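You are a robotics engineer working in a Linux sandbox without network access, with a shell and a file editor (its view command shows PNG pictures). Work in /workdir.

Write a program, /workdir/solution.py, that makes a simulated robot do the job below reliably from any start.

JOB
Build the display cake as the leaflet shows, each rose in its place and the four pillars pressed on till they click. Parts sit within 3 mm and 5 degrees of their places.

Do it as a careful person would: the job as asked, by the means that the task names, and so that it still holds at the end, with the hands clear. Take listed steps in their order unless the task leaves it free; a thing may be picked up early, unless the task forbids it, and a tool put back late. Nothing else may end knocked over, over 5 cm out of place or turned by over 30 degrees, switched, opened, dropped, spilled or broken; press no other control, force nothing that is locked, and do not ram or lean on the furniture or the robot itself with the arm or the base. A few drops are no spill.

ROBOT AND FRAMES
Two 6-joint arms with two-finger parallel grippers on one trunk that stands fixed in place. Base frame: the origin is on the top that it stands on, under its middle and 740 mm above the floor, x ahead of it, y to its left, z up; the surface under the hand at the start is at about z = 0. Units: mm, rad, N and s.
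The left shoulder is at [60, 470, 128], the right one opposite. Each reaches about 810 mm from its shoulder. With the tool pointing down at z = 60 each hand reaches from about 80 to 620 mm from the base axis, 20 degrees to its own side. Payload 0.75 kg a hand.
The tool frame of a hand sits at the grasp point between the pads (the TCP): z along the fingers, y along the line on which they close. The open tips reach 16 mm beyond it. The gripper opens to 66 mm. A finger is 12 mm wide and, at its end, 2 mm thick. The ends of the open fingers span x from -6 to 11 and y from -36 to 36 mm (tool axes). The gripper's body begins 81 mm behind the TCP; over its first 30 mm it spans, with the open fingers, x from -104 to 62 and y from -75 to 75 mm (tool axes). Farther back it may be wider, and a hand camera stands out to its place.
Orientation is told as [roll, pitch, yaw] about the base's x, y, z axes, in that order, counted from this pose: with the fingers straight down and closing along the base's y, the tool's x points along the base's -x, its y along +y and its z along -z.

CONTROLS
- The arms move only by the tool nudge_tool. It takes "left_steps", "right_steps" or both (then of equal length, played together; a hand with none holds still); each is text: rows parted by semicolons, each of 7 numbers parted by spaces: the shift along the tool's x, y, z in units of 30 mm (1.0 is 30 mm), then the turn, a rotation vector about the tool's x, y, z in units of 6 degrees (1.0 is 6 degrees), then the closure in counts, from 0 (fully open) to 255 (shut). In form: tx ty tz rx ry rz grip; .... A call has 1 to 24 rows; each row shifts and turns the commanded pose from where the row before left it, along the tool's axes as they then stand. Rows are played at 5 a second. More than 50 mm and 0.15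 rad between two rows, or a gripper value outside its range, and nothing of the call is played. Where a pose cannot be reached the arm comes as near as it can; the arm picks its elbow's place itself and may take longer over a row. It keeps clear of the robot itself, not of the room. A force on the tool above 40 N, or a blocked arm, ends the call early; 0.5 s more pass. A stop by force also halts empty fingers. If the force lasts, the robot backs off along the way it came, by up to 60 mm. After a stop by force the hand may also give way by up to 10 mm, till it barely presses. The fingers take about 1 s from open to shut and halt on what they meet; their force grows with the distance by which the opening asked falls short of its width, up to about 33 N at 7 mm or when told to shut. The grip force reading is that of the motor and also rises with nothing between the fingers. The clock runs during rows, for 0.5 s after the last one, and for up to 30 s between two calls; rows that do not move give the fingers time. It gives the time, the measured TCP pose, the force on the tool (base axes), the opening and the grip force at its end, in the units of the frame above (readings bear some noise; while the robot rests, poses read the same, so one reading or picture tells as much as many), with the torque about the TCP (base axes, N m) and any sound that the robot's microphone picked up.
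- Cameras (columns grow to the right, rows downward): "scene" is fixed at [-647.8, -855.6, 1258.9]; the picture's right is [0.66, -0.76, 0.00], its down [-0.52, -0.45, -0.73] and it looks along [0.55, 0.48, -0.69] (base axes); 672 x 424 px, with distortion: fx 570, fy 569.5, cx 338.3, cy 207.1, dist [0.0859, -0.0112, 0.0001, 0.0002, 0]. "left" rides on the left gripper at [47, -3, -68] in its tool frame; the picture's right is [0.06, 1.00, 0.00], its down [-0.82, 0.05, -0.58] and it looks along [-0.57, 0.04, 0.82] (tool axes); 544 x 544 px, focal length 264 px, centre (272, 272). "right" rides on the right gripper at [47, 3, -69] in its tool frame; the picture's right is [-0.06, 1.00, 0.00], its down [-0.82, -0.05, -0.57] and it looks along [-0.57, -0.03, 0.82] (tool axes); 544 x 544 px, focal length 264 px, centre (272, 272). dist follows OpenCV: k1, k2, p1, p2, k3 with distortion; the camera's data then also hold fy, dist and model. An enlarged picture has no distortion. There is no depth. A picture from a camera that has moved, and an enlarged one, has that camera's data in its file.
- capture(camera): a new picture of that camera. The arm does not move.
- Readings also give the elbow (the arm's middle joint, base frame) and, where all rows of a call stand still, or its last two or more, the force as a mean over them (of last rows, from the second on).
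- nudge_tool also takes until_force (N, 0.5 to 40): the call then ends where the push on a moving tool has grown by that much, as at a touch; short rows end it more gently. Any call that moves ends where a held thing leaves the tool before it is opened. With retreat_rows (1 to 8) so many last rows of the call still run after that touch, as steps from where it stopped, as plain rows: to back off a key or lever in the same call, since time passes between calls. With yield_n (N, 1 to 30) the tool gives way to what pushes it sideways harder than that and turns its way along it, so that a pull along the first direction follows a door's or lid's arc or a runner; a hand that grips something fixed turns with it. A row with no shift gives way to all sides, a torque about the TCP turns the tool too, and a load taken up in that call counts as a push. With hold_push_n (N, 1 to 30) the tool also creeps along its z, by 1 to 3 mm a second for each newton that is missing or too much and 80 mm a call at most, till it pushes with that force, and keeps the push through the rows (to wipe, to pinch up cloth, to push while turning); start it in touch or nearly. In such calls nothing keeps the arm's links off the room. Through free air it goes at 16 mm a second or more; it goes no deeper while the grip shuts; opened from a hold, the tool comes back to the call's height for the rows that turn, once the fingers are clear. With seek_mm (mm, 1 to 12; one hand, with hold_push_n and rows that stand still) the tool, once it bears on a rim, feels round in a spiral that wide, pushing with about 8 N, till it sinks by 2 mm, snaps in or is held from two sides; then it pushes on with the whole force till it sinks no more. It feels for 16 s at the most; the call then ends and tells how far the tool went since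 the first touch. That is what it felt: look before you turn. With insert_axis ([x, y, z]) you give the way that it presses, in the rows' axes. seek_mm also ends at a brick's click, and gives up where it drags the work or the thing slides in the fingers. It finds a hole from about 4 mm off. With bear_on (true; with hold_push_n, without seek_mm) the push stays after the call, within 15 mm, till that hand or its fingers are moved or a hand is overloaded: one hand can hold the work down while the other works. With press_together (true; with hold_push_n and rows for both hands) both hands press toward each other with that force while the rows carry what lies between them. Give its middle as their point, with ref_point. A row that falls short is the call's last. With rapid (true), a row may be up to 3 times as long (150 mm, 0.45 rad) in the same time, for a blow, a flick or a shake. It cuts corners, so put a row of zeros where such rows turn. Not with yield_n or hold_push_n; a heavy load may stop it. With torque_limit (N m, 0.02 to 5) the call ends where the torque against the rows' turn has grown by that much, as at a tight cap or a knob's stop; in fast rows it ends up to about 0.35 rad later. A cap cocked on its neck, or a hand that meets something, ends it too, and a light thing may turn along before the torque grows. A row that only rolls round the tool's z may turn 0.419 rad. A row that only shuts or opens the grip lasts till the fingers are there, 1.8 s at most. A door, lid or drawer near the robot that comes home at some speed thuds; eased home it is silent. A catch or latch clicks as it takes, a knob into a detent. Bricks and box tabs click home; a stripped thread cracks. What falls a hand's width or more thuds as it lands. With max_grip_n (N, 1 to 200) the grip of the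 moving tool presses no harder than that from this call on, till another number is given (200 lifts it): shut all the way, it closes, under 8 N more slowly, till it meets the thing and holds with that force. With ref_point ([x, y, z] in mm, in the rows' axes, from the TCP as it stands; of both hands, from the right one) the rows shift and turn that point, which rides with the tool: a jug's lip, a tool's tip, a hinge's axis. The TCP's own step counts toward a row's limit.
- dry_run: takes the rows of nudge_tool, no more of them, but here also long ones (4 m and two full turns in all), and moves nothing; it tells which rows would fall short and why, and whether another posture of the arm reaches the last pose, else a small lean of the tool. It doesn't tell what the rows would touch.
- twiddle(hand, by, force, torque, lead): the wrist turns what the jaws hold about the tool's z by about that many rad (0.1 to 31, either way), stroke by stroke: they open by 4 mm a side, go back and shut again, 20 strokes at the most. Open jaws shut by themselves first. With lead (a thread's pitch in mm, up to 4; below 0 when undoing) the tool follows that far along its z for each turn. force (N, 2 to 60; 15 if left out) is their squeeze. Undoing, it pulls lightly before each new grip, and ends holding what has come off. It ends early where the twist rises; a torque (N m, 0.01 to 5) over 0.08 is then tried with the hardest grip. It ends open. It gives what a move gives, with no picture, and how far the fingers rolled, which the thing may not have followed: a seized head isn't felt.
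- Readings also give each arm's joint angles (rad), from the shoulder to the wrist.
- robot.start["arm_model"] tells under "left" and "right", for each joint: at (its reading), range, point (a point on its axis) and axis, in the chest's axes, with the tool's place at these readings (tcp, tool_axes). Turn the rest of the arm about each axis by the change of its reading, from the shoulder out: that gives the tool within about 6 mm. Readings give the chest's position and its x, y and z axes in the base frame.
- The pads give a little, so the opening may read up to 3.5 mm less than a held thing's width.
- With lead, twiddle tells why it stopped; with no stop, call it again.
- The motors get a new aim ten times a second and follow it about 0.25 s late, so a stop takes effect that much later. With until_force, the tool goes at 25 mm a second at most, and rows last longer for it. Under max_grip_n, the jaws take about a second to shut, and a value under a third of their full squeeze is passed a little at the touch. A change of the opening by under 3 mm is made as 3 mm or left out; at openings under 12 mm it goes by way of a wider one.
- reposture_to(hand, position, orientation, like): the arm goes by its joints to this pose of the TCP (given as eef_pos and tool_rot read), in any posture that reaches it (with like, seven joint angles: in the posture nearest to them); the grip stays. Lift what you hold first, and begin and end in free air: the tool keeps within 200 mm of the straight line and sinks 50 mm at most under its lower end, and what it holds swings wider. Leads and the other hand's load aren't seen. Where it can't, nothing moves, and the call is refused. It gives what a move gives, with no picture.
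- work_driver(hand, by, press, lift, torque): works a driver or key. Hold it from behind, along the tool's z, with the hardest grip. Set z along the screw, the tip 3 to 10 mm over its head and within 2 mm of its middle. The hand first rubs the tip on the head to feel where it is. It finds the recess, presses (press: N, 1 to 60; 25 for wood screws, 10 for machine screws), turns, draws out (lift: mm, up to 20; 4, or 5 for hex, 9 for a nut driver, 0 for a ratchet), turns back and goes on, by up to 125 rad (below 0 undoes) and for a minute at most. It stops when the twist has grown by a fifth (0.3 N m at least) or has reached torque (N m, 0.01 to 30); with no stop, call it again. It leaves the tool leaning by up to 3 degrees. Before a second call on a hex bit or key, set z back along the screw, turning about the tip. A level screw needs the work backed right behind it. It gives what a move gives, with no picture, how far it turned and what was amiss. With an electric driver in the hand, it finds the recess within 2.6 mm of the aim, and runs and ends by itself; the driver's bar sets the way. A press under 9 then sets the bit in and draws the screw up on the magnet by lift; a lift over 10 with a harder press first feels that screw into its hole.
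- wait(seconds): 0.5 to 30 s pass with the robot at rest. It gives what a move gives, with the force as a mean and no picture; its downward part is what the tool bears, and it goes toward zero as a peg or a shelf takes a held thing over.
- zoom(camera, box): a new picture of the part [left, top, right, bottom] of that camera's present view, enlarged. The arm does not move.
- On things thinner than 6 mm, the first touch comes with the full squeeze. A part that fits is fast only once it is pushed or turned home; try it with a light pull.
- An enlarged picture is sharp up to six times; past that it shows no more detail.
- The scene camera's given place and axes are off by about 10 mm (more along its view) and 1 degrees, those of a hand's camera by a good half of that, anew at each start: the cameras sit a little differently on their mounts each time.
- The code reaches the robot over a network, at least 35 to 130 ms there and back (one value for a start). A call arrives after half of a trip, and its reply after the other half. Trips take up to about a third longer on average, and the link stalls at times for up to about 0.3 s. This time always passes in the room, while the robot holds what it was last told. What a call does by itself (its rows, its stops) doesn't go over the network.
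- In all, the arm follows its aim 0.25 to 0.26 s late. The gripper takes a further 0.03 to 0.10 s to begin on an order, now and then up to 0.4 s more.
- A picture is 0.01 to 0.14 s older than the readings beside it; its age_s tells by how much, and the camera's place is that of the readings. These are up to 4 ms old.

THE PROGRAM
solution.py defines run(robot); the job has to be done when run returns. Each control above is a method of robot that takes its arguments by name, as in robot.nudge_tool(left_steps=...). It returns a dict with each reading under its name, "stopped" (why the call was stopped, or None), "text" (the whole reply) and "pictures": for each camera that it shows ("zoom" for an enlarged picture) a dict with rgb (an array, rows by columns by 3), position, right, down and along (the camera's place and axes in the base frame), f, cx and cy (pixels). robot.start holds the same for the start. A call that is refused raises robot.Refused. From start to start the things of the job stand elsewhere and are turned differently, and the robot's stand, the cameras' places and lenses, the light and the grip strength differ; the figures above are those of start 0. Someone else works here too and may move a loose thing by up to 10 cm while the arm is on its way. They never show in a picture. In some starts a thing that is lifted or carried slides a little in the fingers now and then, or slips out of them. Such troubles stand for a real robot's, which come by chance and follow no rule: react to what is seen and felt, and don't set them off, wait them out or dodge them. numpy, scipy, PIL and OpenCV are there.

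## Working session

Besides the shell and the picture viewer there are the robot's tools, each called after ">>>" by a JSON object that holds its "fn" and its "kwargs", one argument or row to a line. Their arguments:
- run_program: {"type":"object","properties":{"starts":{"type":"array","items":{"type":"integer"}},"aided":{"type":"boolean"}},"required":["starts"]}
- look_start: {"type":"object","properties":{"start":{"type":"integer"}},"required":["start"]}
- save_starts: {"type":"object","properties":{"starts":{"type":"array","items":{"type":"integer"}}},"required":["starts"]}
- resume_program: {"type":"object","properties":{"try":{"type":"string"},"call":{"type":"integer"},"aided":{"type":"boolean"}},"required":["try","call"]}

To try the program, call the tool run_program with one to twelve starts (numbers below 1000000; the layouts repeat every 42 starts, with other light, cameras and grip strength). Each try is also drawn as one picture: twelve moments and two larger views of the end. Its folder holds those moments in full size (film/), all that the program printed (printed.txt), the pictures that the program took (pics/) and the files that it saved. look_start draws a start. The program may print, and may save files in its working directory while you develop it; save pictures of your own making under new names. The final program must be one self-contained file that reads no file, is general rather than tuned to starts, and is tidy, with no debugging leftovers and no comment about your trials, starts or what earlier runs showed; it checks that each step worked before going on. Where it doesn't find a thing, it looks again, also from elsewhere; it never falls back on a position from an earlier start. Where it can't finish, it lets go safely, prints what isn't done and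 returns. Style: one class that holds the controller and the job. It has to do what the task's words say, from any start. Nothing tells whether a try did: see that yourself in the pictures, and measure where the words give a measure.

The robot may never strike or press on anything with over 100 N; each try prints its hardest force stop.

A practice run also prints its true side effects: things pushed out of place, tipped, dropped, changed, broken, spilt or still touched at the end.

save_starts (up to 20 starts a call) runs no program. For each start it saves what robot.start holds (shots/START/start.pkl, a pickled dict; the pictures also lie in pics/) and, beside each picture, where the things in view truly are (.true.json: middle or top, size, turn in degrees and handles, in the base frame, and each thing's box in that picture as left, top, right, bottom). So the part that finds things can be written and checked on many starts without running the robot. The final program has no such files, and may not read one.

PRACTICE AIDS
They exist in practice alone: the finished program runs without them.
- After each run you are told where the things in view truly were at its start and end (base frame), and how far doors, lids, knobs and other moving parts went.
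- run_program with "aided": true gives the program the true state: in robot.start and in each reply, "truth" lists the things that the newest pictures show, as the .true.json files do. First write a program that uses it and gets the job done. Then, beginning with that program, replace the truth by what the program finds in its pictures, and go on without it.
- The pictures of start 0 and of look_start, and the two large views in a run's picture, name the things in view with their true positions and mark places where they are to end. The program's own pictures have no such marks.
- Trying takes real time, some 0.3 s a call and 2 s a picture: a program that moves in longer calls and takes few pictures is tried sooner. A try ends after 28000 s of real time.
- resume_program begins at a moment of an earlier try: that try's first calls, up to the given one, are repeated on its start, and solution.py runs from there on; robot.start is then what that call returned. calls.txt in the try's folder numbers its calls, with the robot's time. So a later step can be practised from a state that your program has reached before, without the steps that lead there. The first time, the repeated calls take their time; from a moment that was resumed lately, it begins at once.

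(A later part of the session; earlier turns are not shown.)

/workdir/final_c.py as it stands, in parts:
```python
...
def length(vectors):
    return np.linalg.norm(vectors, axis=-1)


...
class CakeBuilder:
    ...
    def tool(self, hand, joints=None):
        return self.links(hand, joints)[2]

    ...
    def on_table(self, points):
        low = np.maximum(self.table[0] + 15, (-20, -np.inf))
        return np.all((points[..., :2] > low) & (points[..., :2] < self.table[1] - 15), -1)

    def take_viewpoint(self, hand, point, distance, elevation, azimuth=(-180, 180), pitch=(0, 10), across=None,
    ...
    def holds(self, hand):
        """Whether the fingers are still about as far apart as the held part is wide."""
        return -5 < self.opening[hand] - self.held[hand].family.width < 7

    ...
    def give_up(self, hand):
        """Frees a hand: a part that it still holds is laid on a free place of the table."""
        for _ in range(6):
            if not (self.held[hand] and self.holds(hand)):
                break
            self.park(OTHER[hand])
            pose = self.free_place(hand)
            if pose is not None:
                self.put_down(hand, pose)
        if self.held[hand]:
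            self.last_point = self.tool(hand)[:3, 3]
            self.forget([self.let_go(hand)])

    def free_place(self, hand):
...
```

View /workdir/v/a.png

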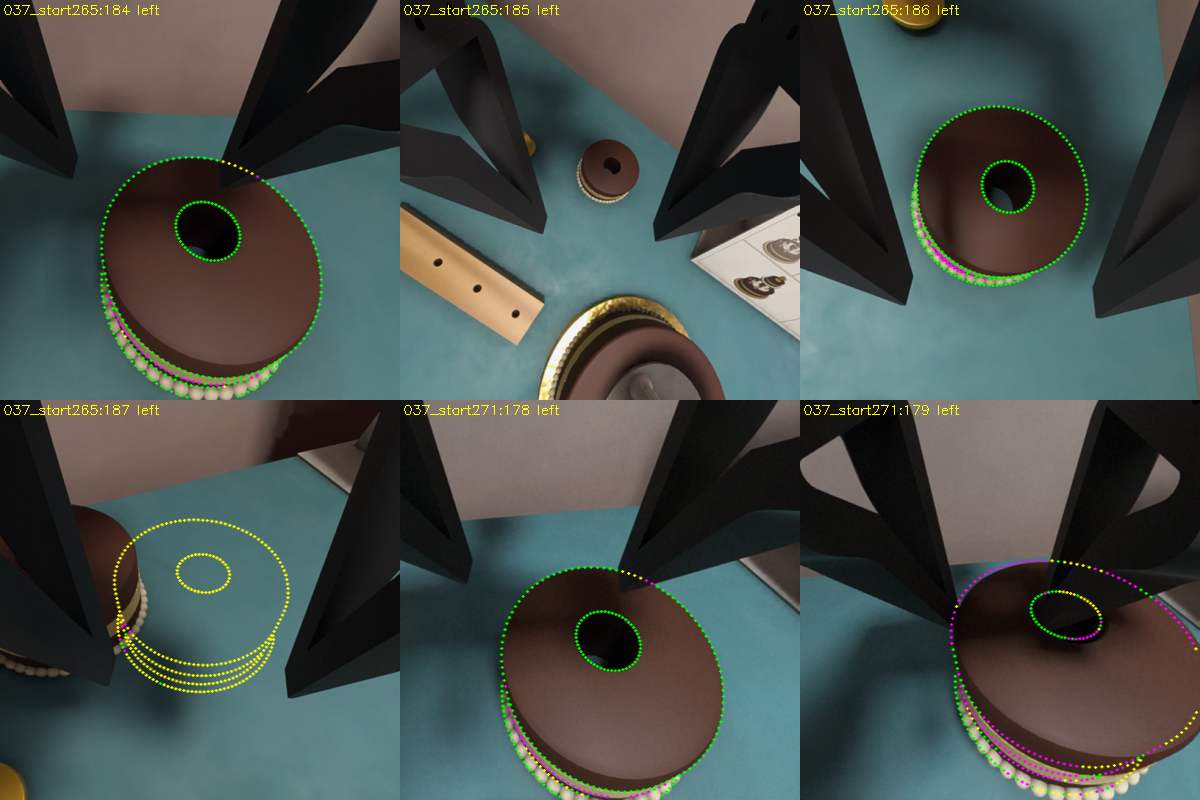

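```bash
cd /workdir && cat src/d_finding.py | sed -n 1,330p
```

```text
# ------------------------------------------------------------ finding things

# How far a guessed pose may be off, for a thing that rests on a level surface and for one that may not.
ON_SURFACE = (10, 10, 1.0, 0.02, 0.02, 0.4)
LEANING = (10, 10, 6, 0.25, 0.25, 0.4)


def camera_pose(picture):
    """The pose of the camera that took a picture, as the robot gives it."""
    pose = shift(*picture["position"])
    axes = np.stack([picture["right"], picture["down"], picture["along"]], 1)
    pose[:3, :3] = Rotation.from_matrix(axes).as_matrix()
    return pose


def heading(pose):
    return np.arctan2(pose[Y, X], pose[X, X])


def azimuth_of(direction):
    return np.arctan2(direction[Y], direction[X]) / DEG


def tilt_of(pose):
    return np.arccos(np.clip(pose[Z, Z], -1, 1)) / DEG


def standing(pose):
    """The pose set level on the table, with its place and heading kept."""
    return shift(*pose[:2, 3]) @ turn(Z, heading(pose))


def blobs(mask, least):
    """The connected patches of a mask with at least that many pixels, largest first."""
    labels = ndimage.label(mask)[0]
    sizes = np.bincount(labels.ravel())
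    return [labels == i for i in np.argsort(-sizes) if i and sizes[i] >= least]


def pixels_of(mask):
    return np.argwhere(mask)[:, ::-1] + 0.5


def spot_cake(view, last_pose, brightness):
    """A first guess of the cake's pose, from its bright plate and sockets on the dark icing."""
    smooth = cv2.GaussianBlur(view.rgb, (0, 0), 1)
    icing, patches = smooth[..., 0] > 1.06 * smooth[..., 1], []
    for patch in blobs(has_colour(hsv(smooth), "white") & (smooth.min(2) > brightness) & ~view.hidden, 12)[:20]:
        patch = ndimage.binary_fill_holes(patch)
        away = cv2.distanceTransform((~patch).astype(np.uint8), cv2.DIST_L2, 3)
        rim = (away > 2.5) & (away < 5) & ~view.hidden
        if rim.any() and icing[rim].mean() > 0.55:
            patches.append((patch, (away > 0) & (away < 1.5) & ~view.hidden))
    if not patches or patches[0][0].sum() < 1500:
        return None
    rim = on_level(view, pixels_of(patches[0][1]), PLATE_TOP)[:, :2]
    *middle, radius = least_squares(lambda c: length(rim - c[:2]) - c[2], [*rim.mean(0), PLATE_RADIUS],
                                    loss="cauchy", f_scale=2).x
    scale = (PLATE_RADIUS + 0.5) / radius
    spots = [(on_level(view, pixels_of(p).mean(0), TIER_TOP)[:2] - middle) * scale for p, _ in patches[1:]]
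    if last_pose is None:
        headings, needed = np.arange(-180, 180) * DEG, 3
    else:
        headings, needed = heading(last_pose) + np.arange(-10, 11) * DEG, 2
    sockets = carry(turn(Z, headings), np.c_[SOCKETS, np.zeros(3)])[..., :2]
    misses = np.minimum(length(sockets[:, :, None] - np.array([(0, 0)] + spots)).min(2), 9)
    best = misses.sum(1).argmin()
    if np.sum(misses[best] < 9) < needed:
        return None
    eye = view.pose[:3, 3]
    return shift(*(eye + (np.r_[middle, PLATE_TOP] - eye) * scale)) @ shift(z=-PLATE_TOP) @ turn(Z, headings[best])


def measure_cake(view, last_pose):
    """The bare cake's pose as one view shows it, or None."""
    guesses = [spot_cake(view, last_pose, brightness) for brightness in (55, 100, 150, 200)]
    fits = [fit_pose([view], SHAPES["bottom tier"], guess, (30, 30, 30, 0.1, 0.1, 0.1), (9, 6, 4, 2, 1, 1))
            for guess in guesses if guess is not None]
    pose, quality = max(fits, key=lambda fit: fit[1], default=(None, 0))
    return pose if quality > 0.6 else None


def trace_cake(views, shape, pose):
    """The cake's pose after it was moved from a pose by up to a hand's width, and the fit's quality."""
    def best(pieces, guesses, spread, reaches):
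        return max((fit_pose(views, pieces, guess, spread, reaches) for guess in guesses), key=lambda fit: fit[1])

    steps = np.arange(-105, 106, 30)
    pose, _ = best(shape[:4], shift(*grid(steps, steps)) @ pose, (30, 30, 0.01, 1e-4, 1e-4, 1e-4), (25, 12, 6, 3))
    return best(shape, pose @ turn(Z, np.arange(0, 360, 6) * DEG), (2, 2, 0.01, 1e-4, 1e-4, 0.06), (5, 3, 2))


def white_balance(view, cake_pose):
    """Gains that make the cake's white plate neutral."""
    colours = view.rgb[(draw(view, SHAPES["bottom tier"], cake_pose)[0] == 3) & ~view.hidden]
    colours = colours[colours.max(1) <= max(243, np.percentile(colours.max(1), 3))]
    white = np.median(colours / colours.mean(1, keepdims=True), 0)
    return (1 / white).astype(np.float32)


def crop(view, point, width, size=96):
    """A small view of width (mm) round a point."""
    pixel, depth = project(view, point)
    scale = size * depth / (width * view.f)
    matrix = np.c_[np.eye(2) * scale, size / 2 - 0.5 - (pixel - 0.5) * scale]
    smooth = cv2.GaussianBlur(view.rgb, (0, 0), max(0.4 / scale, 0.5))
    hidden = cv2.warpAffine(view.hidden.astype(np.uint8), matrix, (size, size), flags=cv2.INTER_NEAREST, borderValue=1)
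    return Record(pose=view.pose, f=view.f * scale, centre=(view.centre - pixel) * scale + size / 2,
                  rgb=cv2.warpAffine(smooth, matrix, (size, size)), hidden=hidden > 0)


def telling_shape(kind, pose):
    """The shape by which a thing is recognised. In the block, a rose's stem is hidden and its underside tinted."""
    is_in_block = kind.endswith("rose") and tilt_of(pose) < 10 and abs(pose[Z, 3] - BLOCK_TOP + STEM) < 3
    return rose_crown(SHAPES[kind]) if is_in_block else SHAPES[kind]


def colour_match(view, kind, pose):
    """How well a thing's colours match a small view, for each shift of its image."""
    shape, tones = telling_shape(kind, pose), hsv(view.rgb)
    labels = draw(view, shape, pose)[0]
    colours = np.array([p.colour for p in shape] + ["background"])[labels]
    band = ndimage.binary_dilation(labels >= 0, iterations=4) & (labels < 0)
    foreign = 0.6 * has_colour(tones, LOOSE[kind].colour) + 0.4 * ~has_colour(tones, "table")
    pairs = [(np.where(view.hidden, 0, -foreign), 1.0 * band)]
    for colour in {p.colour for p in shape} - {"none"}:
        votes = np.where(has_colour(tones, colour), 1, -0.5 * has_colour(tones, "table"))
        pairs.append((np.where(view.hidden, 0.25, votes), 1.0 * (colours == colour)))
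    return sum(cv2.filter2D(votes, -1, template, borderType=cv2.BORDER_CONSTANT)
               for votes, template in pairs) / max(np.sum((labels >= 0) & (colours != "none")), 1)


def outline_match(view, kind, pose):
    """How well a thing's outline matches the edges in a small view, for each shift of its image."""
    def directions(image, faint):
        across, down = (cv2.Sobel(image, -1, *order) for order in ((1, 0), (0, 1)))
        return np.array([across ** 2 - down ** 2, 2 * across * down]) / (across ** 2 + down ** 2 + faint ** 2)

    seen = directions(np.log(view.rgb.mean(2, dtype=float) + 25), 0.25) * ~view.hidden
    drawn = directions(cv2.GaussianBlur(1.0 * (draw(view, SHAPES[kind], pose)[0] >= 0), (0, 0), 0.7), 1.5)
    return sum(cv2.filter2D(edges, -1, template, borderType=cv2.BORDER_CONSTANT)
               for edges, template in zip(seen, drawn)) / (np.hypot(*drawn).sum() + 1)


def shows(view, shape, pose):
    """Whether a view has a free sight of most of a thing."""
    small = crop(view, middle_of(shape, pose), 1.8 * span_of(shape), 32)
    covered = draw(small, shape, pose)[0] >= 0
    return covered.sum() > 20 and small.hidden[covered].mean() < 0.4


def judge(views, kind, pose, spread):
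    """Fits a guessed pose to views; the score (up to 1) joins outline and colours."""
    shape = SHAPES[kind]
    reaches = (9, 7) * (spread is LEANING) + (5, 3, 2, 1, 0.7)
    pose, quality = fit_pose(views, telling_shape(kind, pose), pose, spread, reaches)
    smalls = [crop(view, middle_of(shape, pose), 1.8 * span_of(shape)) for view in views]
    match = np.mean([colour_match(small, kind, pose)[48, 48] for small in smalls])
    is_usual = abs(tilt_of(pose) - LOOSE[kind].tilts[0]) < 10
    score = max(0.6 * match + 0.4 * quality, (quality - 0.1) * (match > 0)) + 0.06 * is_usual
    return thing(kind, pose, score=score, is_sure=is_usual and score > 0.7)


def guesses_near(view, kind, point, level):
    """For each way in which a thing can rest, its likeliest poses near a point, with how well they match."""
    shape = SHAPES[kind]
    small, found = crop(view, point, 2.4 * span_of(shape)), []
    for tilt in LOOSE[kind].tilts:
        guesses = []
        for rest in resting(kind, tilt):
            height = level + middle_of(shape, rest)[Z]
            centred = shift(*on_level(small, (48, 48), height)[:2], level) @ rest
            match = colour_match(small, kind, centred) + 0.6 * outline_match(small, kind, centred)
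            best = np.array(np.unravel_index(match.argmax(), match.shape))[::-1]
            guesses.append((match.max(), shift(*on_level(small, best, height)[:2], level) @ rest))
        found += sorted(guesses, key=lambda guess: -guess[0])[:3]
    found.sort(key=lambda guess: -guess[0])
    return [guess for guess in found if guess[0] > found[0][0] - 0.3]


def spot(view, others, kind, allowed):
    """The things of a kind that a view shows resting on the table, at points that are allowed.

    Each guess also has to agree with those of the other views that show it.
    """
    shape, found = SHAPES[kind], []
    coloured = has_colour(hsv(cv2.GaussianBlur(view.rgb, (0, 0), 0.8)), LOOSE[kind].colour)
    coloured = ndimage.binary_opening(coloured & ~view.hidden, iterations=2)
    pixels = pixels_of(coloured)
    coloured[coloured] = allowed(on_level(view, pixels, 10))
    patches = blobs(coloured, 40)[:10]
    while patches:
        patch = patches.pop(0)
        point = on_level(view, pixels_of(patch).mean(0), 15)
        if not 0.05 < patch.sum() * (project(view, point)[1] / view.f / span_of(shape)) ** 2 < 5:
            continue
        guesses = guesses_near(view, kind, point, 0)
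        views = [view] + [other for other in others if shows(other, shape, guesses[0][1])][:2]
        fits = [judge(views, kind, pose, ON_SURFACE) for match, pose in guesses if match > 0.45]
        best = max(fits, key=lambda fit: fit.score, default=None)
        if best and best.score > 0.5:
            found.append(best)
            covered = ndimage.binary_dilation(draw(view, shape, best.pose)[0] >= 0, iterations=3)
            patches += blobs(patch & ~covered, 40) if np.any(patch & covered) else []
    return found


def turned_to_pins(views, pose):
    """The upper plate's pose, turned about its axis to where the views show its pins."""
    def evidence(turned):
        edges = [find_edges(view, SHAPES["upper plate"], turned, 2) for view in views]
        return sum(np.sum((e.found & (e.pieces > 1)) / (1 + 4 * edge_gaps(e, turned) ** 2)) for e in edges)
    return max(pose @ turn(Z, np.arange(-45, 45, 1.5) * DEG), key=evidence)


def table_limits(views):
    """The least and the most x and y of the table top: the work area and all that these views show next to it."""
    xs = np.arange(-895, 900, 10.0)
    cells = np.stack([*np.meshgrid(xs, xs, indexing="ij"), np.zeros((len(xs),) * 2)], -1)
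    seen = np.all((cells[..., :2] > WORK_AREA[0]) & (cells[..., :2] < WORK_AREA[1]), -1)
    for view in views:
        pixels, depth = project(view, cells)
        tones = hsv(view.rgb)
        top = ndimage.binary_opening(has_colour(tones, "table") & (tones[..., 2] < 240) & ~view.hidden, iterations=3)
        seen = seen | (lookup(top, pixels) & (depth > 50) & (abs(pixels / len(top) - 0.5).max(-1) < 0.5))
    top = blobs(ndimage.binary_opening(seen), 1)[0]
    return np.array([xs[top.sum(axis) > 12][[0, -1]] for axis in (1, 0)]).T


def spot_leaflet(views, low, high):
    """The leaflet's pose, from the line along which it stands on the table between two x."""
    feet = []
    for view in views:
        tones = hsv(view.rgb)
        paper = ndimage.binary_opening(has_colour(tones, "white") & (tones[..., 2] > 60) & ~view.hidden, iterations=2)
        table = ndimage.binary_opening(has_colour(tones, "table"), iterations=2)
        feet.append(on_level(view, pixels_of(paper & ndimage.binary_dilation(table, iterations=8)), 0))
    feet = np.vstack(feet)
    feet, best = feet[(feet[:, X] > low) & (feet[:, X] < high)], (0, None)
    for angle in np.arange(-30, 31) * DEG:
        local = carry(turn(Z, -angle), feet)
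        taken, xs, ys = np.histogram2d(local[:, X], local[:, Y], (np.arange(0, 900, 6), np.arange(-900, 900, 10)))
        support = ndimage.uniform_filter1d(1.0 * (taken > 0), 42, axis=1)
        i, j = np.unravel_index(support.argmax(), support.shape)
        if support[i, j] > best[0]:
            best = support[i, j], turn(Z, angle) @ shift(xs[i], ys[j]) @ turn(Y, LEAFLET_LEAN)
    if best[0] < 0.5:
        return None
    return fit_pose(views, SHAPES["leaflet"][:1], best[1], (15, 40, 0.5, 0.002, 0.002, 0.05), (30, 15, 8, 4, 3))[0]


def read_rose_order(view, leaflet):
    """The small roses from left to right, as the leaflet's view from above draws them."""
    across, up = np.meshgrid(np.arange(-5, -205, -0.25), np.arange(110, 6, -0.25))
    page = sample(view.rgb, project(view, carry(leaflet, np.stack([0 * up, across, up], -1)))[0])
    ink = ndimage.binary_opening(~has_colour(hsv(page), "white"), iterations=2)
    for patch in blobs(ndimage.binary_opening(ndimage.binary_fill_holes(ink), iterations=6), 8000):
        middle, radius = cv2.minEnclosingCircle(pixels_of(patch).astype(np.float32))
        if patch.sum() < 0.85 * np.pi * radius ** 2:
            continue
        votes = []
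        for x, y in SOCKETS:
            icon = middle + (np.array([-y, -x]) + np.stack(np.meshgrid(*[np.arange(-8, 9)] * 2), -1)) * radius / 125
            tones = hsv(sample(page, icon))
            votes.append({kind: has_colour(tones, LOOSE[kind].colour).mean() for kind in SMALL_ROSES})
        order = [max(vote, key=vote.get) for vote in votes]
        if len(set(order)) == 3:
            return order
    return None
```

```bash
cd /workdir && python - <<'E'
import re
def sub(f,a,b):
    s=open(f).read(); assert s.count(a)==1,(f,a,s.count(a)); open(f,'w').write(s.replace(a,b))
sub('src/g_handling.py',"return -5 < self.opening[hand] - self.held[hand].family.width < 7","return abs(self.opening[hand] - self.held[hand].family.width) < 7")
sub('src/f_survey.py',"""        low = np.maximum(self.table[0] + 15, (-20, -np.inf))
        return np.all((points[..., :2] > low) & (points[..., :2] < self.table[1] - 15), -1)
""","""        \"\"\"Which points are over the table, away from its edges and from the trunk.\"\"\"
        places, low = points[..., :2], np.maximum(self.table[0] + 15, (-20, -np.inf))
        return np.all((places > low) & (places < self.table[1] - 15), -1) & (length(places) > 55)
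""")
E
grep -n "holds(" src/*.py | cut -c1-170; dev/final.sh; cp solution.py final_c.py; ls runs/037_start271; sed -n 770,780p runs/037_start271/calls.txt | cut -c1-250; sed -n 1,40p solution.py
```

```text
src/g_handling.py:225:    def holds(self, hand):
src/g_handling.py:249:        if not self.holds(hand):
src/g_handling.py:258:        if not self.holds(hand):
src/g_handling.py:289:            if bears or not (is_free and self.holds(hand)):
src/g_handling.py:308:            if not (self.held[hand] and self.holds(hand)):
src/g_handling.py:411:        if not (self.holds(hand) and self.register([self.look(hand, carry(self.cake.pose, [place[:3, 3]])[0], 250)])):
src/g_handling.py:440:            place = self.handiest_turn(hand, place) if self.holds(hand) else None
src/g_handling.py:445:                is_over = any(self.holds(hand) and self.travel(hand, hover(height)) for height in (HOVER, HOVER / 2))
src/g_handling.py:460:        is_in = reached < depth - 4 and self.holds(hand)
src/h_job.py:25:                if self.held[move.hand] and self.holds(move.hand):
1956 lines; long: [] trailing: [] 3 blanks: 0
used once: ['__init__']
no doc: ['__init__', 'residuals']
colours ['pink', 'yellow']
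[]
cal.pkl
calls.txt
end.pkl
film
film.png
log.txt
pics
printed.txt
solution.py
step1.pkl
step10.pkl
step11.pkl
step2.pkl
step3.pkl
step4.pkl
step5.pkl
step6.pkl
step7.pkl
step8.pkl
step9.pkl
survey.pkl
trace.pkl
views
770 997.9 s wait
771 1000.7 s nudge_tool
772 1002.2 s nudge_tool
773 1003.5 s wait
774 1003.5 s zoom
775 1007.9 s nudge_tool
776 1009.4 s nudge_tool
777 1010.8 s nudge_tool
778 1014.5 s nudge_tool
779 1015.8 s wait
780 1015.8 s zoom
"""Builds the display cake with two arms, guided by the two hand cameras.

The arms are first calibrated on the bottom tier. Every part is then found by
fitting its outline to pictures, picked up, measured again in the hand, put in
its place and checked there. Lengths are in mm and poses are 4x4 matrices.
"""
import itertools
from types import SimpleNamespace as Record

import cv2
import numpy as np
from scipy import ndimage
from scipy.optimize import least_squares
from scipy.sparse.csgraph import dijkstra
from scipy.spatial.distance import cdist
from scipy.spatial.transform import Rotation

# ------------------------------------------------------------------ geometry

X, Y, Z = 0, 1, 2
DEG = np.pi / 180
DOWN = np.diag([-1.0, 1.0, -1.0, 1.0])


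def turn(axis, angle):
    """Pose(s) turned about a coordinate axis."""
    angle = np.asarray(angle, float)
    pose = np.tile(np.eye(4), angle.shape + (1, 1))
    i, j = (axis + 1) % 3, (axis + 2) % 3
    pose[..., i, i] = pose[..., j, j] = np.cos(angle)
    pose[..., j, i] = np.sin(angle)
    pose[..., i, j] = -np.sin(angle)
    return pose


def shift(x=0.0, y=0.0, z=0.0):
    """Pose(s) shifted along the coordinate axes."""
    offset = np.stack(np.broadcast_arrays(x, y, z), -1)
    pose = np.tile(np.eye(4), offset.shape[:-1] + (1, 1))
    pose[..., :3, 3] = offset
```

```bash
cd /workdir && python - <<'E'
def sub(f,a,b):
    s=open(f).read(); assert s.count(a)==1,(f,a,s.count(a)); open(f,'w').write(s.replace(a,b))
sub('src/g_handling.py',"""        if self.held[hand]:
            self.last_point = self.tool(hand)[:3, 3]
""","""        if self.held[hand]:
            print(f"The {hand} hand has lost the {self.held[hand].kind}.")
            self.last_point = self.tool(hand)[:3, 3]
""")
E
dev/final.sh; cp solution.py final_c.py; rm -rf src_c; cp -r src src_c
```

```text
1957 lines; long: [] trailing: [] 3 blanks: 0
used once: ['__init__']
no doc: ['__init__', 'residuals']
colours ['pink', 'yellow']
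[]
```

>>> {"fn": "run_program", "kwargs": {
  "starts": [1008,1009,1010,1011,1012,1013,1014,1015,1016,1017,1018,1019]
}}

```text
start 1008: the program ran to its end; ended at 1451 s after 1036 calls; force stops 0; side effects: none; picture: runs/038_start1008/film.png
truly, at the start (base frame, mm): bottom tier middle [300.0, 0.0, 49.0], turned -90.0 degrees; red paste rose middle [493.0, 217.0, 18.0], turned -178.0 degrees; pink paste rose middle [93.0, 335.0, 18.0], turned 123.0 degrees; yellow paste rose middle [392.0, 319.0, 18.0], turned 120.0 degrees; white paste rose middle [113.0, 167.0, 18.0], turned 11.0 degrees; upper plate middle [375.0, -215.0, 17.0], turned -90.0 degrees; top tier middle [381.0, 208.0, 24.0], turned -85.0 degrees; heart topper middle [441.0, 396.0, 31.0], turned -65.0 degrees; cake pillar middle [118.0, -69.0, 11.0], turned 83.0 degrees; cake pillar middle [356.0, -330.0, 11.0], turned -90.0 degrees; cake pillar middle [240.0, -383.0, 11.0], turned 177.0 degrees; cake pillar middle [166.0, -287.0, 11.0], turned 112.0 degrees; flower block middle [270.0, 275.0, 12.0], turned -90.0 degrees; display cake leaflet middle [558.0, -250.0, 133.0], turned -91.0 degrees
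truly, at the end (base frame, mm): bottom tier middle [269.0, 2.0, 49.0], turned -89.0 degrees; red paste rose middle [269.0, 3.0, 92.0], turned 62.0 degrees; pink paste rose middle [200.0, 55.0, 84.0], turned 124.0 degrees; yellow paste rose middle [183.0, 1.0, 84.0], turned -63.0 degrees; white paste rose middle [202.0, -52.0, 84.0], turned -11.0 degrees; upper plate middle [270.0, 2.0, 170.0], turned 1.0 degrees; top tier middle [271.0, 1.0, 189.0], turned -128.0 degrees; heart topper middle [270.0, 2.0, 232.0], turned 91.0 degrees; cake pillar middle [234.0, -34.0, 124.0], turned -110.0 degrees; cake pillar middle [305.0, 39.0, 124.0], turned -100.0 degrees; cake pillar middle [306.0, -33.0, 124.0], turned -121.0 degrees; cake pillar middle [233.0, 37.0, 124.0], turned -89.0 degrees; flower block middle [270.0, 275.0, 12.0], turned -90.0 degrees; display cake leaflet middle [558.0, -250.0, 133.0], turned -91.0 degrees
The cake is built.

start 1009: the program ran to its end; ended at 1149 s after 906 calls; force stops 0; side effects: none; picture: runs/038_start1009/film.png
truly, at the start (base frame, mm): bottom tier middle [350.0, -50.0, 49.0], turned -90.0 degrees; red paste rose middle [488.0, 269.0, 18.0], turned -63.0 degrees; pink paste rose middle [169.0, 143.0, 18.0], turned 45.0 degrees; yellow paste rose middle [394.0, 309.0, 18.0], turned -60.0 degrees; white paste rose middle [572.0, 100.0, 18.0], turned -11.0 degrees; upper plate middle [422.0, -259.0, 17.0], turned -90.0 degrees; top tier middle [440.0, 158.0, 24.0], turned -85.0 degrees; heart topper middle [390.0, 400.0, 31.0], turned 144.0 degrees; cake pillar middle [160.0, -191.0, 11.0], turned -5.0 degrees; cake pillar middle [294.0, -335.0, 11.0], turned 45.0 degrees; cake pillar middle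 [281.0, -262.0, 11.0], turned 15.0 degrees; cake pillar middle [361.0, -449.0, 11.0], turned 50.0 degrees; flower block middle [320.0, 225.0, 12.0], turned -90.0 degrees; display cake leaflet middle [608.0, -287.0, 133.0], turned -89.0 degrees
truly, at the end (base frame, mm): bottom tier middle [347.0, -54.0, 49.0], turned -91.0 degrees; red paste rose middle [348.0, -54.0, 92.0], turned 150.0 degrees; pink paste rose middle [280.0, 0.0, 84.0], turned 122.0 degrees; yellow paste rose middle [261.0, -53.0, 84.0], turned -141.0 degrees; white paste rose middle [279.0, -107.0, 84.0], turned -102.0 degrees; upper plate middle [347.0, -54.0, 170.0], turned -91.0 degrees; top tier middle [347.0, -53.0, 189.0], turned -177.0 degrees; heart topper middle [347.0, -52.0, 232.0], turned 89.0 degrees; cake pillar middle [312.0, -18.0, 124.0], turned -89.0 degrees; cake pillar middle [311.0, -90.0, 124.0], turned -75.0 degrees; cake pillar middle [383.0, -90.0, 124.0], turned -50.0 degrees; display cake leaflet middle [608.0, -287.0, 133.0], turned -89.0 degrees; flower block middle [320.0, 225.0, 12.0], turned -90.0 degrees
The cake is built.

start 1010: the program ran to its end; ended at 1276 s after 961 calls; force stops 0; side effects: none; picture: runs/038_start1010/film.png
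truly, at the start (base frame, mm): bottom tier middle [350.0, 46.0, 49.0], turned -91.0 degrees; red paste rose middle [370.0, 299.0, 22.0], turned -146.0 degrees; pink paste rose middle [583.0, 383.0, 18.0], turned -119.0 degrees; yellow paste rose middle [172.0, 259.0, 18.0], turned 25.0 degrees; upper plate middle [415.0, -180.0, 17.0], turned -104.0 degrees; top tier middle [553.0, 177.0, 24.0], turned -4.0 degrees; heart topper middle [148.0, 335.0, 31.0], turned 73.0 degrees; cake pillar middle [178.0, -180.0, 11.0], turned -58.0 degrees; cake pillar middle [249.0, -250.0, 11.0], turned -107.0 degrees; cake pillar middle [214.0, -376.0, 11.0], turned -175.0 degrees; cake pillar middle [398.0, -349.0, 11.0], turned 108.0 degrees; flower block middle [320.0, 325.0, 12.0], turned -90.0 degrees; display cake leaflet middle [628.0, -236.0, 133.0], turned -89.0 degrees
truly, at the end (base frame, mm): bottom tier middle [347.0, 39.0, 49.0], turned -92.0 degrees; red paste rose middle [348.0, 39.0, 92.0], turned -153.0 degrees; pink paste rose middle [280.0, 95.0, 84.0], turned 180.0 degrees; yellow paste rose middle [260.0, 41.0, 84.0], turned -3.0 degrees; white paste rose middle [277.0, -12.0, 84.0], turned -167.0 degrees; upper plate middle [346.0, 39.0, 170.0], turned -92.0 degrees; top tier middle [346.0, 40.0, 189.0], turned -28.0 degrees; heart topper middle [346.0, 41.0, 232.0], turned -92.0 degrees; cake pillar middle [382.0, 2.0, 124.0], turned -62.0 degrees; cake pillar middle [310.0, 4.0, 124.0], turned -112.0 degrees; cake pillar middle [312.0, 76.0, 124.0], turned -90.0 degrees; flower block middle [320.0, 325.0, 12.0], turned -90.0 degrees; display cake leaflet middle [628.0, -236.0, 133.0], turned -89.0 degrees
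The cake is built.

start 1011: the program ran to its end; ended at 1271 s after 975 calls; force stops 0; side effects: none; picture: runs/038_start1011/film.png
truly, at the start (base frame, mm): bottom tier middle [300.0, -50.0, 49.0], turned -90.0 degrees; red paste rose middle [239.0, 409.0, 22.0], turned -124.0 degrees; pink paste rose middle [387.0, 130.0, 18.0], turned -139.0 degrees; yellow paste rose middle [75.0, 226.0, 18.0], turned -69.0 degrees; white paste rose middle [134.0, 111.0, 18.0], turned 4.0 degrees; upper plate middle [375.0, -381.0, 17.0], turned -90.0 degrees; top tier middle [515.0, 228.0, 24.0], turned -21.0 degrees; heart topper middle [501.0, 11.0, 31.0], turned -6.0 degrees; cake pillar middle [309.0, -510.0, 11.0], turned 55.0 degrees; cake pillar middle [227.0, -330.0, 11.0], turned -129.0 degrees; cake pillar middle [287.0, -234.0, 11.0], turned -49.0 degrees; cake pillar middle [114.0, -217.0, 11.0], turned 110.0 degrees; flower block middle [270.0, 225.0, 12.0], turned -90.0 degrees; display cake leaflet middle [558.0, -273.0, 133.0], turned -89.0 degrees
truly, at the end (base frame, mm): bottom tier middle [299.0, -53.0, 49.0], turned -90.0 degrees; red paste rose middle [299.0, -53.0, 92.0], turned -179.0 degrees; pink paste rose middle [230.0, 1.0, 84.0], turned 165.0 degrees; yellow paste rose middle [213.0, -53.0, 84.0], turned -11.0 degrees; white paste rose middle [232.0, -107.0, 84.0], turned 134.0 degrees; upper plate middle [300.0, -53.0, 170.0], turned -90.0 degrees; top tier middle [300.0, -53.0, 189.0], turned -37.0 degrees; heart topper middle [300.0, -52.0, 232.0], turned -90.0 degrees; cake pillar middle [263.0, -17.0, 124.0], turned -74.0 degrees; cake pillar middle [335.0, -89.0, 124.0], turned -51.0 degrees;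 cake pillar middle [335.0, -17.0, 124.0], turned -45.0 degrees; cake pillar middle [263.0, -89.0, 124.0], turned -109.0 degrees; flower block middle [270.0, 225.0, 12.0], turned -90.0 degrees; display cake leaflet middle [558.0, -273.0, 133.0], turned -89.0 degrees
The cake is built.

start 1012: the program ran to its end; ended at 1227 s after 951 calls; force stops 0; side effects: none; picture: runs/038_start1012/film.png
truly, at the start (base frame, mm): bottom tier middle [318.0, -49.0, 49.0], turned -90.0 degrees; red paste rose middle [102.0, 117.0, 18.0], turned 169.0 degrees; pink paste rose middle [341.0, 111.0, 18.0], turned -8.0 degrees; yellow paste rose middle [497.0, 167.0, 18.0], turned 75.0 degrees; white paste rose middle [108.0, 318.0, 18.0], turned 61.0 degrees; upper plate middle [375.0, -265.0, 17.0], turned -90.0 degrees; top tier middle [417.0, 368.0, 24.0], turned 3.0 degrees; heart topper middle [370.0, 233.0, 31.0], turned 102.0 degrees; cake pillar middle [237.0, -345.0, 11.0], turned -94.0 degrees; cake pillar middle [73.0, -148.0, 11.0], turned -53.0 degrees; cake pillar middle [391.0, -378.0, 11.0], turned 81.0 degrees; cake pillar middle [320.0, -387.0, 11.0], turned -102.0 degrees; flower block middle [270.0, 225.0, 12.0], turned -90.0 degrees; display cake leaflet middle [567.0, -264.0, 133.0], turned -91.0 degrees
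truly, at the end (base frame, mm): bottom tier middle [315.0, -54.0, 49.0], turned -90.0 degrees; red paste rose middle [315.0, -54.0, 92.0], turned 85.0 degrees; pink paste rose middle [246.0, -1.0, 84.0], turned 51.0 degrees; yellow paste rose middle [228.0, -54.0, 84.0], turned 10.0 degrees; white paste rose middle [247.0, -108.0, 84.0], turned 128.0 degrees; upper plate middle [315.0, -54.0, 170.0], turned -90.0 degrees; top tier middle [315.0, -54.0, 189.0], turned -178.0 degrees; heart topper middle [315.0, -54.0, 232.0], turned 90.0 degrees; cake pillar middle [279.0, -90.0, 124.0], turned -86.0 degrees; cake pillar middle [351.0, -90.0, 124.0], turned -41.0 degrees; cake pillar middle [279.0, -18.0, 124.0], turned -54.0 degrees; flower block middle [270.0, 225.0, 12.0], turned -90.0 degrees; display cake leaflet middle [567.0, -264.0, 133.0], turned -91.0 degrees
The cake is built.

start 1013: the program ran to its end; ended at 1280 s after 997 calls; force stops 0; side effects: none; picture: runs/038_start1013/film.png
truly, at the start (base frame, mm): bottom tier middle [336.0, -66.0, 49.0], turned -91.0 degrees; red paste rose middle [477.0, 339.0, 18.0], turned -153.0 degrees; pink paste rose middle [128.0, -7.0, 18.0], turned -84.0 degrees; yellow paste rose middle [445.0, 439.0, 18.0], turned -154.0 degrees; white paste rose middle [420.0, 283.0, 18.0], turned -92.0 degrees; upper plate middle [431.0, -310.0, 17.0], turned -75.0 degrees; top tier middle [469.0, 178.0, 24.0], turned 114.0 degrees; heart topper middle [125.0, 269.0, 31.0], turned -73.0 degrees; cake pillar middle [288.0, -255.0, 11.0], turned 54.0 degrees; cake pillar middle [385.0, -468.0, 11.0], turned -26.0 degrees; cake pillar middle [216.0, -333.0, 11.0], turned 92.0 degrees; cake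 pillar middle [279.0, -506.0, 11.0], turned 153.0 degrees; flower block middle [320.0, 225.0, 12.0], turned -90.0 degrees; display cake leaflet middle [627.0, -302.0, 133.0], turned -90.0 degrees
truly, at the end (base frame, mm): bottom tier middle [334.0, -69.0, 49.0], turned -92.0 degrees; pink paste rose middle [268.0, -14.0, 84.0], turned -11.0 degrees; yellow paste rose middle [247.0, -66.0, 84.0], turned 95.0 degrees; white paste rose middle [264.0, -120.0, 84.0], turned 162.0 degrees; upper plate middle [334.0, -69.0, 170.0], turned -92.0 degrees; top tier middle [335.0, -68.0, 189.0], turned 29.0 degrees; heart topper middle [335.0, -69.0, 232.0], turned -92.0 degrees; cake pillar middle [297.0, -104.0, 124.0], turned -127.0 degrees; cake pillar middle [299.0, -32.0, 124.0], turned -61.0 degrees; cake pillar middle [369.0, -106.0, 124.0], turned -84.0 degrees; flower block middle [320.0, 225.0, 12.0], turned -90.0 degrees; display cake leaflet middle [627.0, -302.0, 133.0], turned -90.0 degrees
The cake is built.

start 1014: the program ran to its end; ended at 1390 s after 1068 calls; force stops 0; side effects: none; picture: runs/038_start1014/film.png
truly, at the start (base frame, mm): bottom tier middle [250.0, -50.0, 49.0], turned -90.0 degrees; red paste rose middle [522.0, 328.0, 23.0], turned -115.0 degrees; pink paste rose middle [312.0, 222.0, 18.0], turned 81.0 degrees; yellow paste rose middle [123.0, 319.0, 18.0], turned -115.0 degrees; white paste rose middle [454.0, 130.0, 18.0], turned -162.0 degrees; upper plate middle [325.0, -265.0, 17.0], turned -90.0 degrees; top tier middle [335.0, 140.0, 24.0], turned -90.0 degrees; cake pillar middle [189.0, -370.0, 11.0], turned 153.0 degrees; cake pillar middle [320.0, -389.0, 11.0], turned -83.0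 degrees; cake pillar middle [126.0, -252.0, 11.0], turned 82.0 degrees; cake pillar middle [218.0, -496.0, 11.0], turned -40.0 degrees; flower block middle [220.0, 225.0, 12.0], turned -90.0 degrees; display cake leaflet middle [515.0, -300.0, 133.0], turned -90.0 degrees
truly, at the end (base frame, mm): bottom tier middle [249.0, -53.0, 49.0], turned -90.0 degrees; red paste rose middle [249.0, -53.0, 92.0], turned -113.0 degrees; pink paste rose middle [181.0, 1.0, 84.0], turned -85.0 degrees; yellow paste rose middle [163.0, -53.0, 84.0], turned -103.0 degrees; white paste rose middle [181.0, -106.0, 84.0], turned 87.0 degrees; upper plate middle [249.0, -53.0, 170.0], turned 1.0 degrees; top tier middle [249.0, -52.0, 189.0], turned -126.0 degrees; heart topper middle [249.0, -52.0, 232.0], turned 89.0 degrees; cake pillar middle [285.0, -89.0, 124.0], turned -49.0 degrees; cake pillar middle [213.0, -17.0, 124.0], turned -72.0 degrees; cake pillar middle [213.0, -89.0, 124.0], turned -108.0 degrees; cake pillar middle [285.0, -17.0, 124.0], turned -24.0 degrees; display cake leaflet middle [515.0, -300.0, 133.0], turned -90.0 degrees; flower block middle [220.0, 225.0, 12.0], turned -90.0 degrees
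The cake is built.

start 1015: the program ran to its end; ended at 1385 s after 1061 calls; force stops 0; side effects: none; picture: runs/038_start1015/film.png
truly, at the start (base frame, mm): bottom tier middle [323.0, -1.0, 49.0], turned -87.0 degrees; red paste rose middle [254.0, 246.0, 18.0], turned 24.0 degrees; pink paste rose middle [592.0, 191.0, 18.0], turned 115.0 degrees; yellow paste rose middle [519.0, 259.0, 18.0], turned 8.0 degrees; white paste rose middle [507.0, 361.0, 18.0], turned 66.0 degrees; upper plate middle [415.0, -237.0, 17.0], turned -104.0 degrees; top tier middle [422.0, 239.0, 24.0], turned 13.0 degrees; heart topper middle [508.0, 65.0, 31.0], turned -46.0 degrees; cake pillar middle [201.0, -168.0, 11.0], turned -14.0 degrees; cake pillar middle [309.0, -380.0, 11.0], turned -156.0 degrees; cake pillar middle [221.0, -246.0, 11.0], turned -164.0 degrees; cake pillar middle [464.0, -394.0, 11.0], turned -13.0 degrees; flower block middle [320.0, 275.0, 12.0], turned -90.0 degrees; display cake leaflet middle [624.0, -275.0, 133.0], turned -92.0 degrees
truly, at the end (base frame, mm): bottom tier middle [321.0, -6.0, 49.0], turned -88.0 degrees; red paste rose middle [321.0, -6.0, 92.0], turned 48.0 degrees; pink paste rose middle [250.0, 45.0, 84.0], turned 61.0 degrees; yellow paste rose middle [234.0, -10.0, 84.0], turned -22.0 degrees; white paste rose middle [254.0, -63.0, 84.0], turned -45.0 degrees; upper plate middle [320.0, -6.0, 170.0], turned 2.0 degrees; top tier middle [321.0, -6.0, 189.0], turned -31.0 degrees; heart topper middle [321.0, -6.0, 232.0], turned -88.0 degrees; cake pillar middle [286.0, -44.0, 124.0], turned -111.0 degrees; cake pillar middle [283.0, 28.0, 124.0], turned -69.0 degrees; cake pillar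 middle [358.0, -41.0, 124.0], turned -112.0 degrees; flower block middle [320.0, 275.0, 12.0], turned -90.0 degrees; display cake leaflet middle [624.0, -275.0, 133.0], turned -92.0 degrees
The cake is built.

start 1016: the program ran to its end; ended at 1506 s after 1072 calls; force stops 0; side effects: none; picture: runs/038_start1016/film.png
truly, at the start (base frame, mm): bottom tier middle [300.0, -50.0, 49.0], turned -90.0 degrees; red paste rose middle [478.0, 258.0, 18.0], turned 20.0 degrees; pink paste rose middle [365.0, 271.0, 18.0], turned 29.0 degrees; yellow paste rose middle [501.0, 8.0, 18.0], turned -171.0 degrees; white paste rose middle [600.0, 102.0, 18.0], turned 92.0 degrees; upper plate middle [374.0, -273.0, 17.0], turned -97.0 degrees; top tier middle [365.0, 153.0, 24.0], turned -90.0 degrees; heart topper middle [347.0, 394.0, 31.0], turned 115.0 degrees; cake pillar middle [400.0, -427.0, 11.0], turned -99.0 degrees; cake pillar middle [180.0, -363.0, 11.0], turned -79.0 degrees; cake pillar middle [166.0, -230.0, 11.0], turned 20.0 degrees; cake pillar middle [250.0, -234.0, 11.0], turned 128.0 degrees; flower block middle [270.0, 225.0, 12.0], turned -90.0 degrees; display cake leaflet middle [575.0, -318.0, 133.0], turned -92.0 degrees
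truly, at the end (base frame, mm): bottom tier middle [347.0, -44.0, 49.0], turned -90.0 degrees; red paste rose middle [348.0, -43.0, 92.0], turned -31.0 degrees; pink paste rose middle [278.0, 10.0, 84.0], turned 73.0 degrees; yellow paste rose middle [261.0, -44.0, 84.0], turned 112.0 degrees; white paste rose middle [279.0, -98.0, 84.0], turned 13.0 degrees; upper plate middle [347.0, -44.0, 170.0], turned 0.0 degrees; top tier middle [348.0, -45.0, 189.0], turned 22.0 degrees; heart topper middle [347.0, -45.0, 232.0], turned -90.0 degrees; cake pillar middle [383.0, -7.0, 124.0], turned -92.0 degrees; cake pillar middle [312.0, -80.0, 124.0], turned -74.0 degrees; cake pillar middle [311.0, -8.0, 124.0], turned -61.0 degrees; cake pillar middle [384.0, -79.0, 124.0], turned -58.0 degrees; display cake leaflet middle [575.0, -318.0, 133.0], turned -92.0 degrees; flower block middle [270.0, 225.0, 12.0], turned -90.0 degrees
The right hand has lost the top tier.
The cake is built.

start 1017: the program ran to its end; ended at 1319 s after 988 calls; force stops 0; side effects: none; picture: runs/038_start1017/film.png
truly, at the start (base frame, mm): bottom tier middle [368.0, -62.0, 49.0], turned -92.0 degrees; red paste rose middle [266.0, 326.0, 18.0], turned -84.0 degrees; pink paste rose middle [553.0, 107.0, 18.0], turned -45.0 degrees; yellow paste rose middle [86.0, 218.0, 18.0], turned -89.0 degrees; white paste rose middle [190.0, 324.0, 18.0], turned 139.0 degrees; upper plate middle [429.0, -415.0, 17.0], turned 8.0 degrees; top tier middle [430.0, 147.0, 24.0], turned -88.0 degrees; heart topper middle [415.0, 332.0, 31.0], turned -63.0 degrees; cake pillar middle [295.0, -233.0, 11.0], turned -15.0 degrees; cake pillar middle [244.0, -325.0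, 11.0], turned 16.0 degrees; cake pillar middle [211.0, -470.0, 11.0], turned 45.0 degrees; cake pillar middle [455.0, -244.0, 11.0], turned -173.0 degrees; flower block middle [328.0, 239.0, 12.0], turned -86.0 degrees; display cake leaflet middle [624.0, -262.0, 133.0], turned -88.0 degrees
truly, at the end (base frame, mm): bottom tier middle [365.0, -68.0, 49.0], turned -91.0 degrees; red paste rose middle [365.0, -67.0, 92.0], turned 119.0 degrees; pink paste rose middle [298.0, -12.0, 84.0], turned -40.0 degrees; yellow paste rose middle [279.0, -65.0, 84.0], turned 67.0 degrees; white paste rose middle [296.0, -119.0, 84.0], turned 84.0 degrees; upper plate middle [364.0, -68.0, 170.0], turned 89.0 degrees; top tier middle [363.0, -69.0, 189.0], turned -138.0 degrees; heart topper middle [363.0, -69.0, 232.0], turned -92.0 degrees; cake pillar middle [400.0, -104.0, 124.0], turned -48.0 degrees; cake pillar middle [330.0, -31.0, 124.0], turned -76.0 degrees; cake pillar middle [328.0, -103.0, 124.0], turned -60.0 degrees; flower block middle [328.0, 239.0, 12.0], turned -86.0 degrees; display cake leaflet middle [624.0, -262.0, 133.0], turned -88.0 degrees
The cake is built.

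start 1018: the program ran to its end; ended at 1408 s after 1041 calls; force stops 2, the hardest at 42 N; side effects: none; picture: runs/038_start1018/film.png
truly, at the start (base frame, mm): bottom tier middle [350.0, -50.0, 49.0], turned -90.0 degrees; red paste rose middle [582.0, 74.0, 18.0], turned -82.0 degrees; pink paste rose middle [199.0, 158.0, 18.0], turned 133.0 degrees; yellow paste rose middle [238.0, 280.0, 18.0], turned -19.0 degrees; white paste rose middle [532.0, -15.0, 18.0], turned -87.0 degrees; upper plate middle [436.0, -261.0, 17.0], turned -91.0 degrees; top tier middle [426.0, 160.0, 24.0], turned -94.0 degrees; heart topper middle [598.0, 262.0, 31.0], turned -159.0 degrees; cake pillar middle [289.0, -445.0, 11.0], turned -137.0 degrees; cake pillar middle [248.0, -225.0, 11.0], turned 129.0 degrees; cake pillar middle [212.0, -313.0, 11.0], turned 168.0 degrees; cake pillar middle [436.0, -397.0, 11.0], turned 5.0 degrees; flower block middle [320.0, 225.0, 12.0], turned -90.0 degrees; display cake leaflet middle [626.0, -316.0, 133.0], turned -90.0 degrees
truly, at the end (base frame, mm): bottom tier middle [349.0, -53.0, 49.0], turned -90.0 degrees; red paste rose middle [349.0, -53.0, 92.0], turned 89.0 degrees; pink paste rose middle [280.0, 2.0, 84.0], turned -146.0 degrees; yellow paste rose middle [261.0, -52.0, 84.0], turned 9.0 degrees; white paste rose middle [280.0, -106.0, 84.0], turned -91.0 degrees; upper plate middle [348.0, -52.0, 170.0], turned -90.0 degrees; top tier middle [348.0, -52.0, 189.0], turned 147.0 degrees; heart topper middle [347.0, -51.0, 232.0], turned 90.0 degrees; cake pillar middle [385.0, -17.0, 124.0], turned -61.0 degrees; cake pillar middle [313.0, -17.0, 124.0], turned -77.0 degrees;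 cake pillar middle [385.0, -89.0, 124.0], turned -25.0 degrees; cake pillar middle [313.0, -89.0, 124.0], turned -126.0 degrees; display cake leaflet middle [626.0, -316.0, 133.0], turned -90.0 degrees; flower block middle [320.0, 225.0, 12.0], turned -90.0 degrees
The cake is built.

start 1019: the program ran to its end; ended at 1471 s after 1174 calls; force stops 0; side effects: none; picture: runs/038_start1019/film.png
truly, at the start (base frame, mm): 
truly, at the end (base frame, mm): bottom tier middle [337.0, -54.0, 49.0], turned -92.0 degrees; red paste rose middle [337.0, -54.0, 92.0], turned 87.0 degrees; pink paste rose middle [271.0, 3.0, 84.0], turned -104.0 degrees; yellow paste rose middle [250.0, -51.0, 84.0], turned -29.0 degrees; white paste rose middle [267.0, -105.0, 84.0], turned 73.0 degrees; upper plate middle [337.0, -54.0, 170.0], turned -2.0 degrees; top tier middle [337.0, -53.0, 189.0], turned -19.0 degrees; heart topper middle [336.0, -53.0, 232.0], turned -93.0 degrees; cake pillar middle [302.0, -16.0, 124.0], turned -99.0 degrees; cake pillar middle [374.0, -20.0, 124.0], turned -107.0 degrees; cake pillar middle [299.0, -88.0, 124.0], turned -69.0 degrees; cake pillar middle [371.0, -91.0, 124.0], turned -125.0 degrees; flower block middle [354.0, 230.0, 12.0], turned -89.0 degrees; display cake leaflet middle [632.0, -279.0, 133.0], turned -90.0 degrees
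The cake is built.
```

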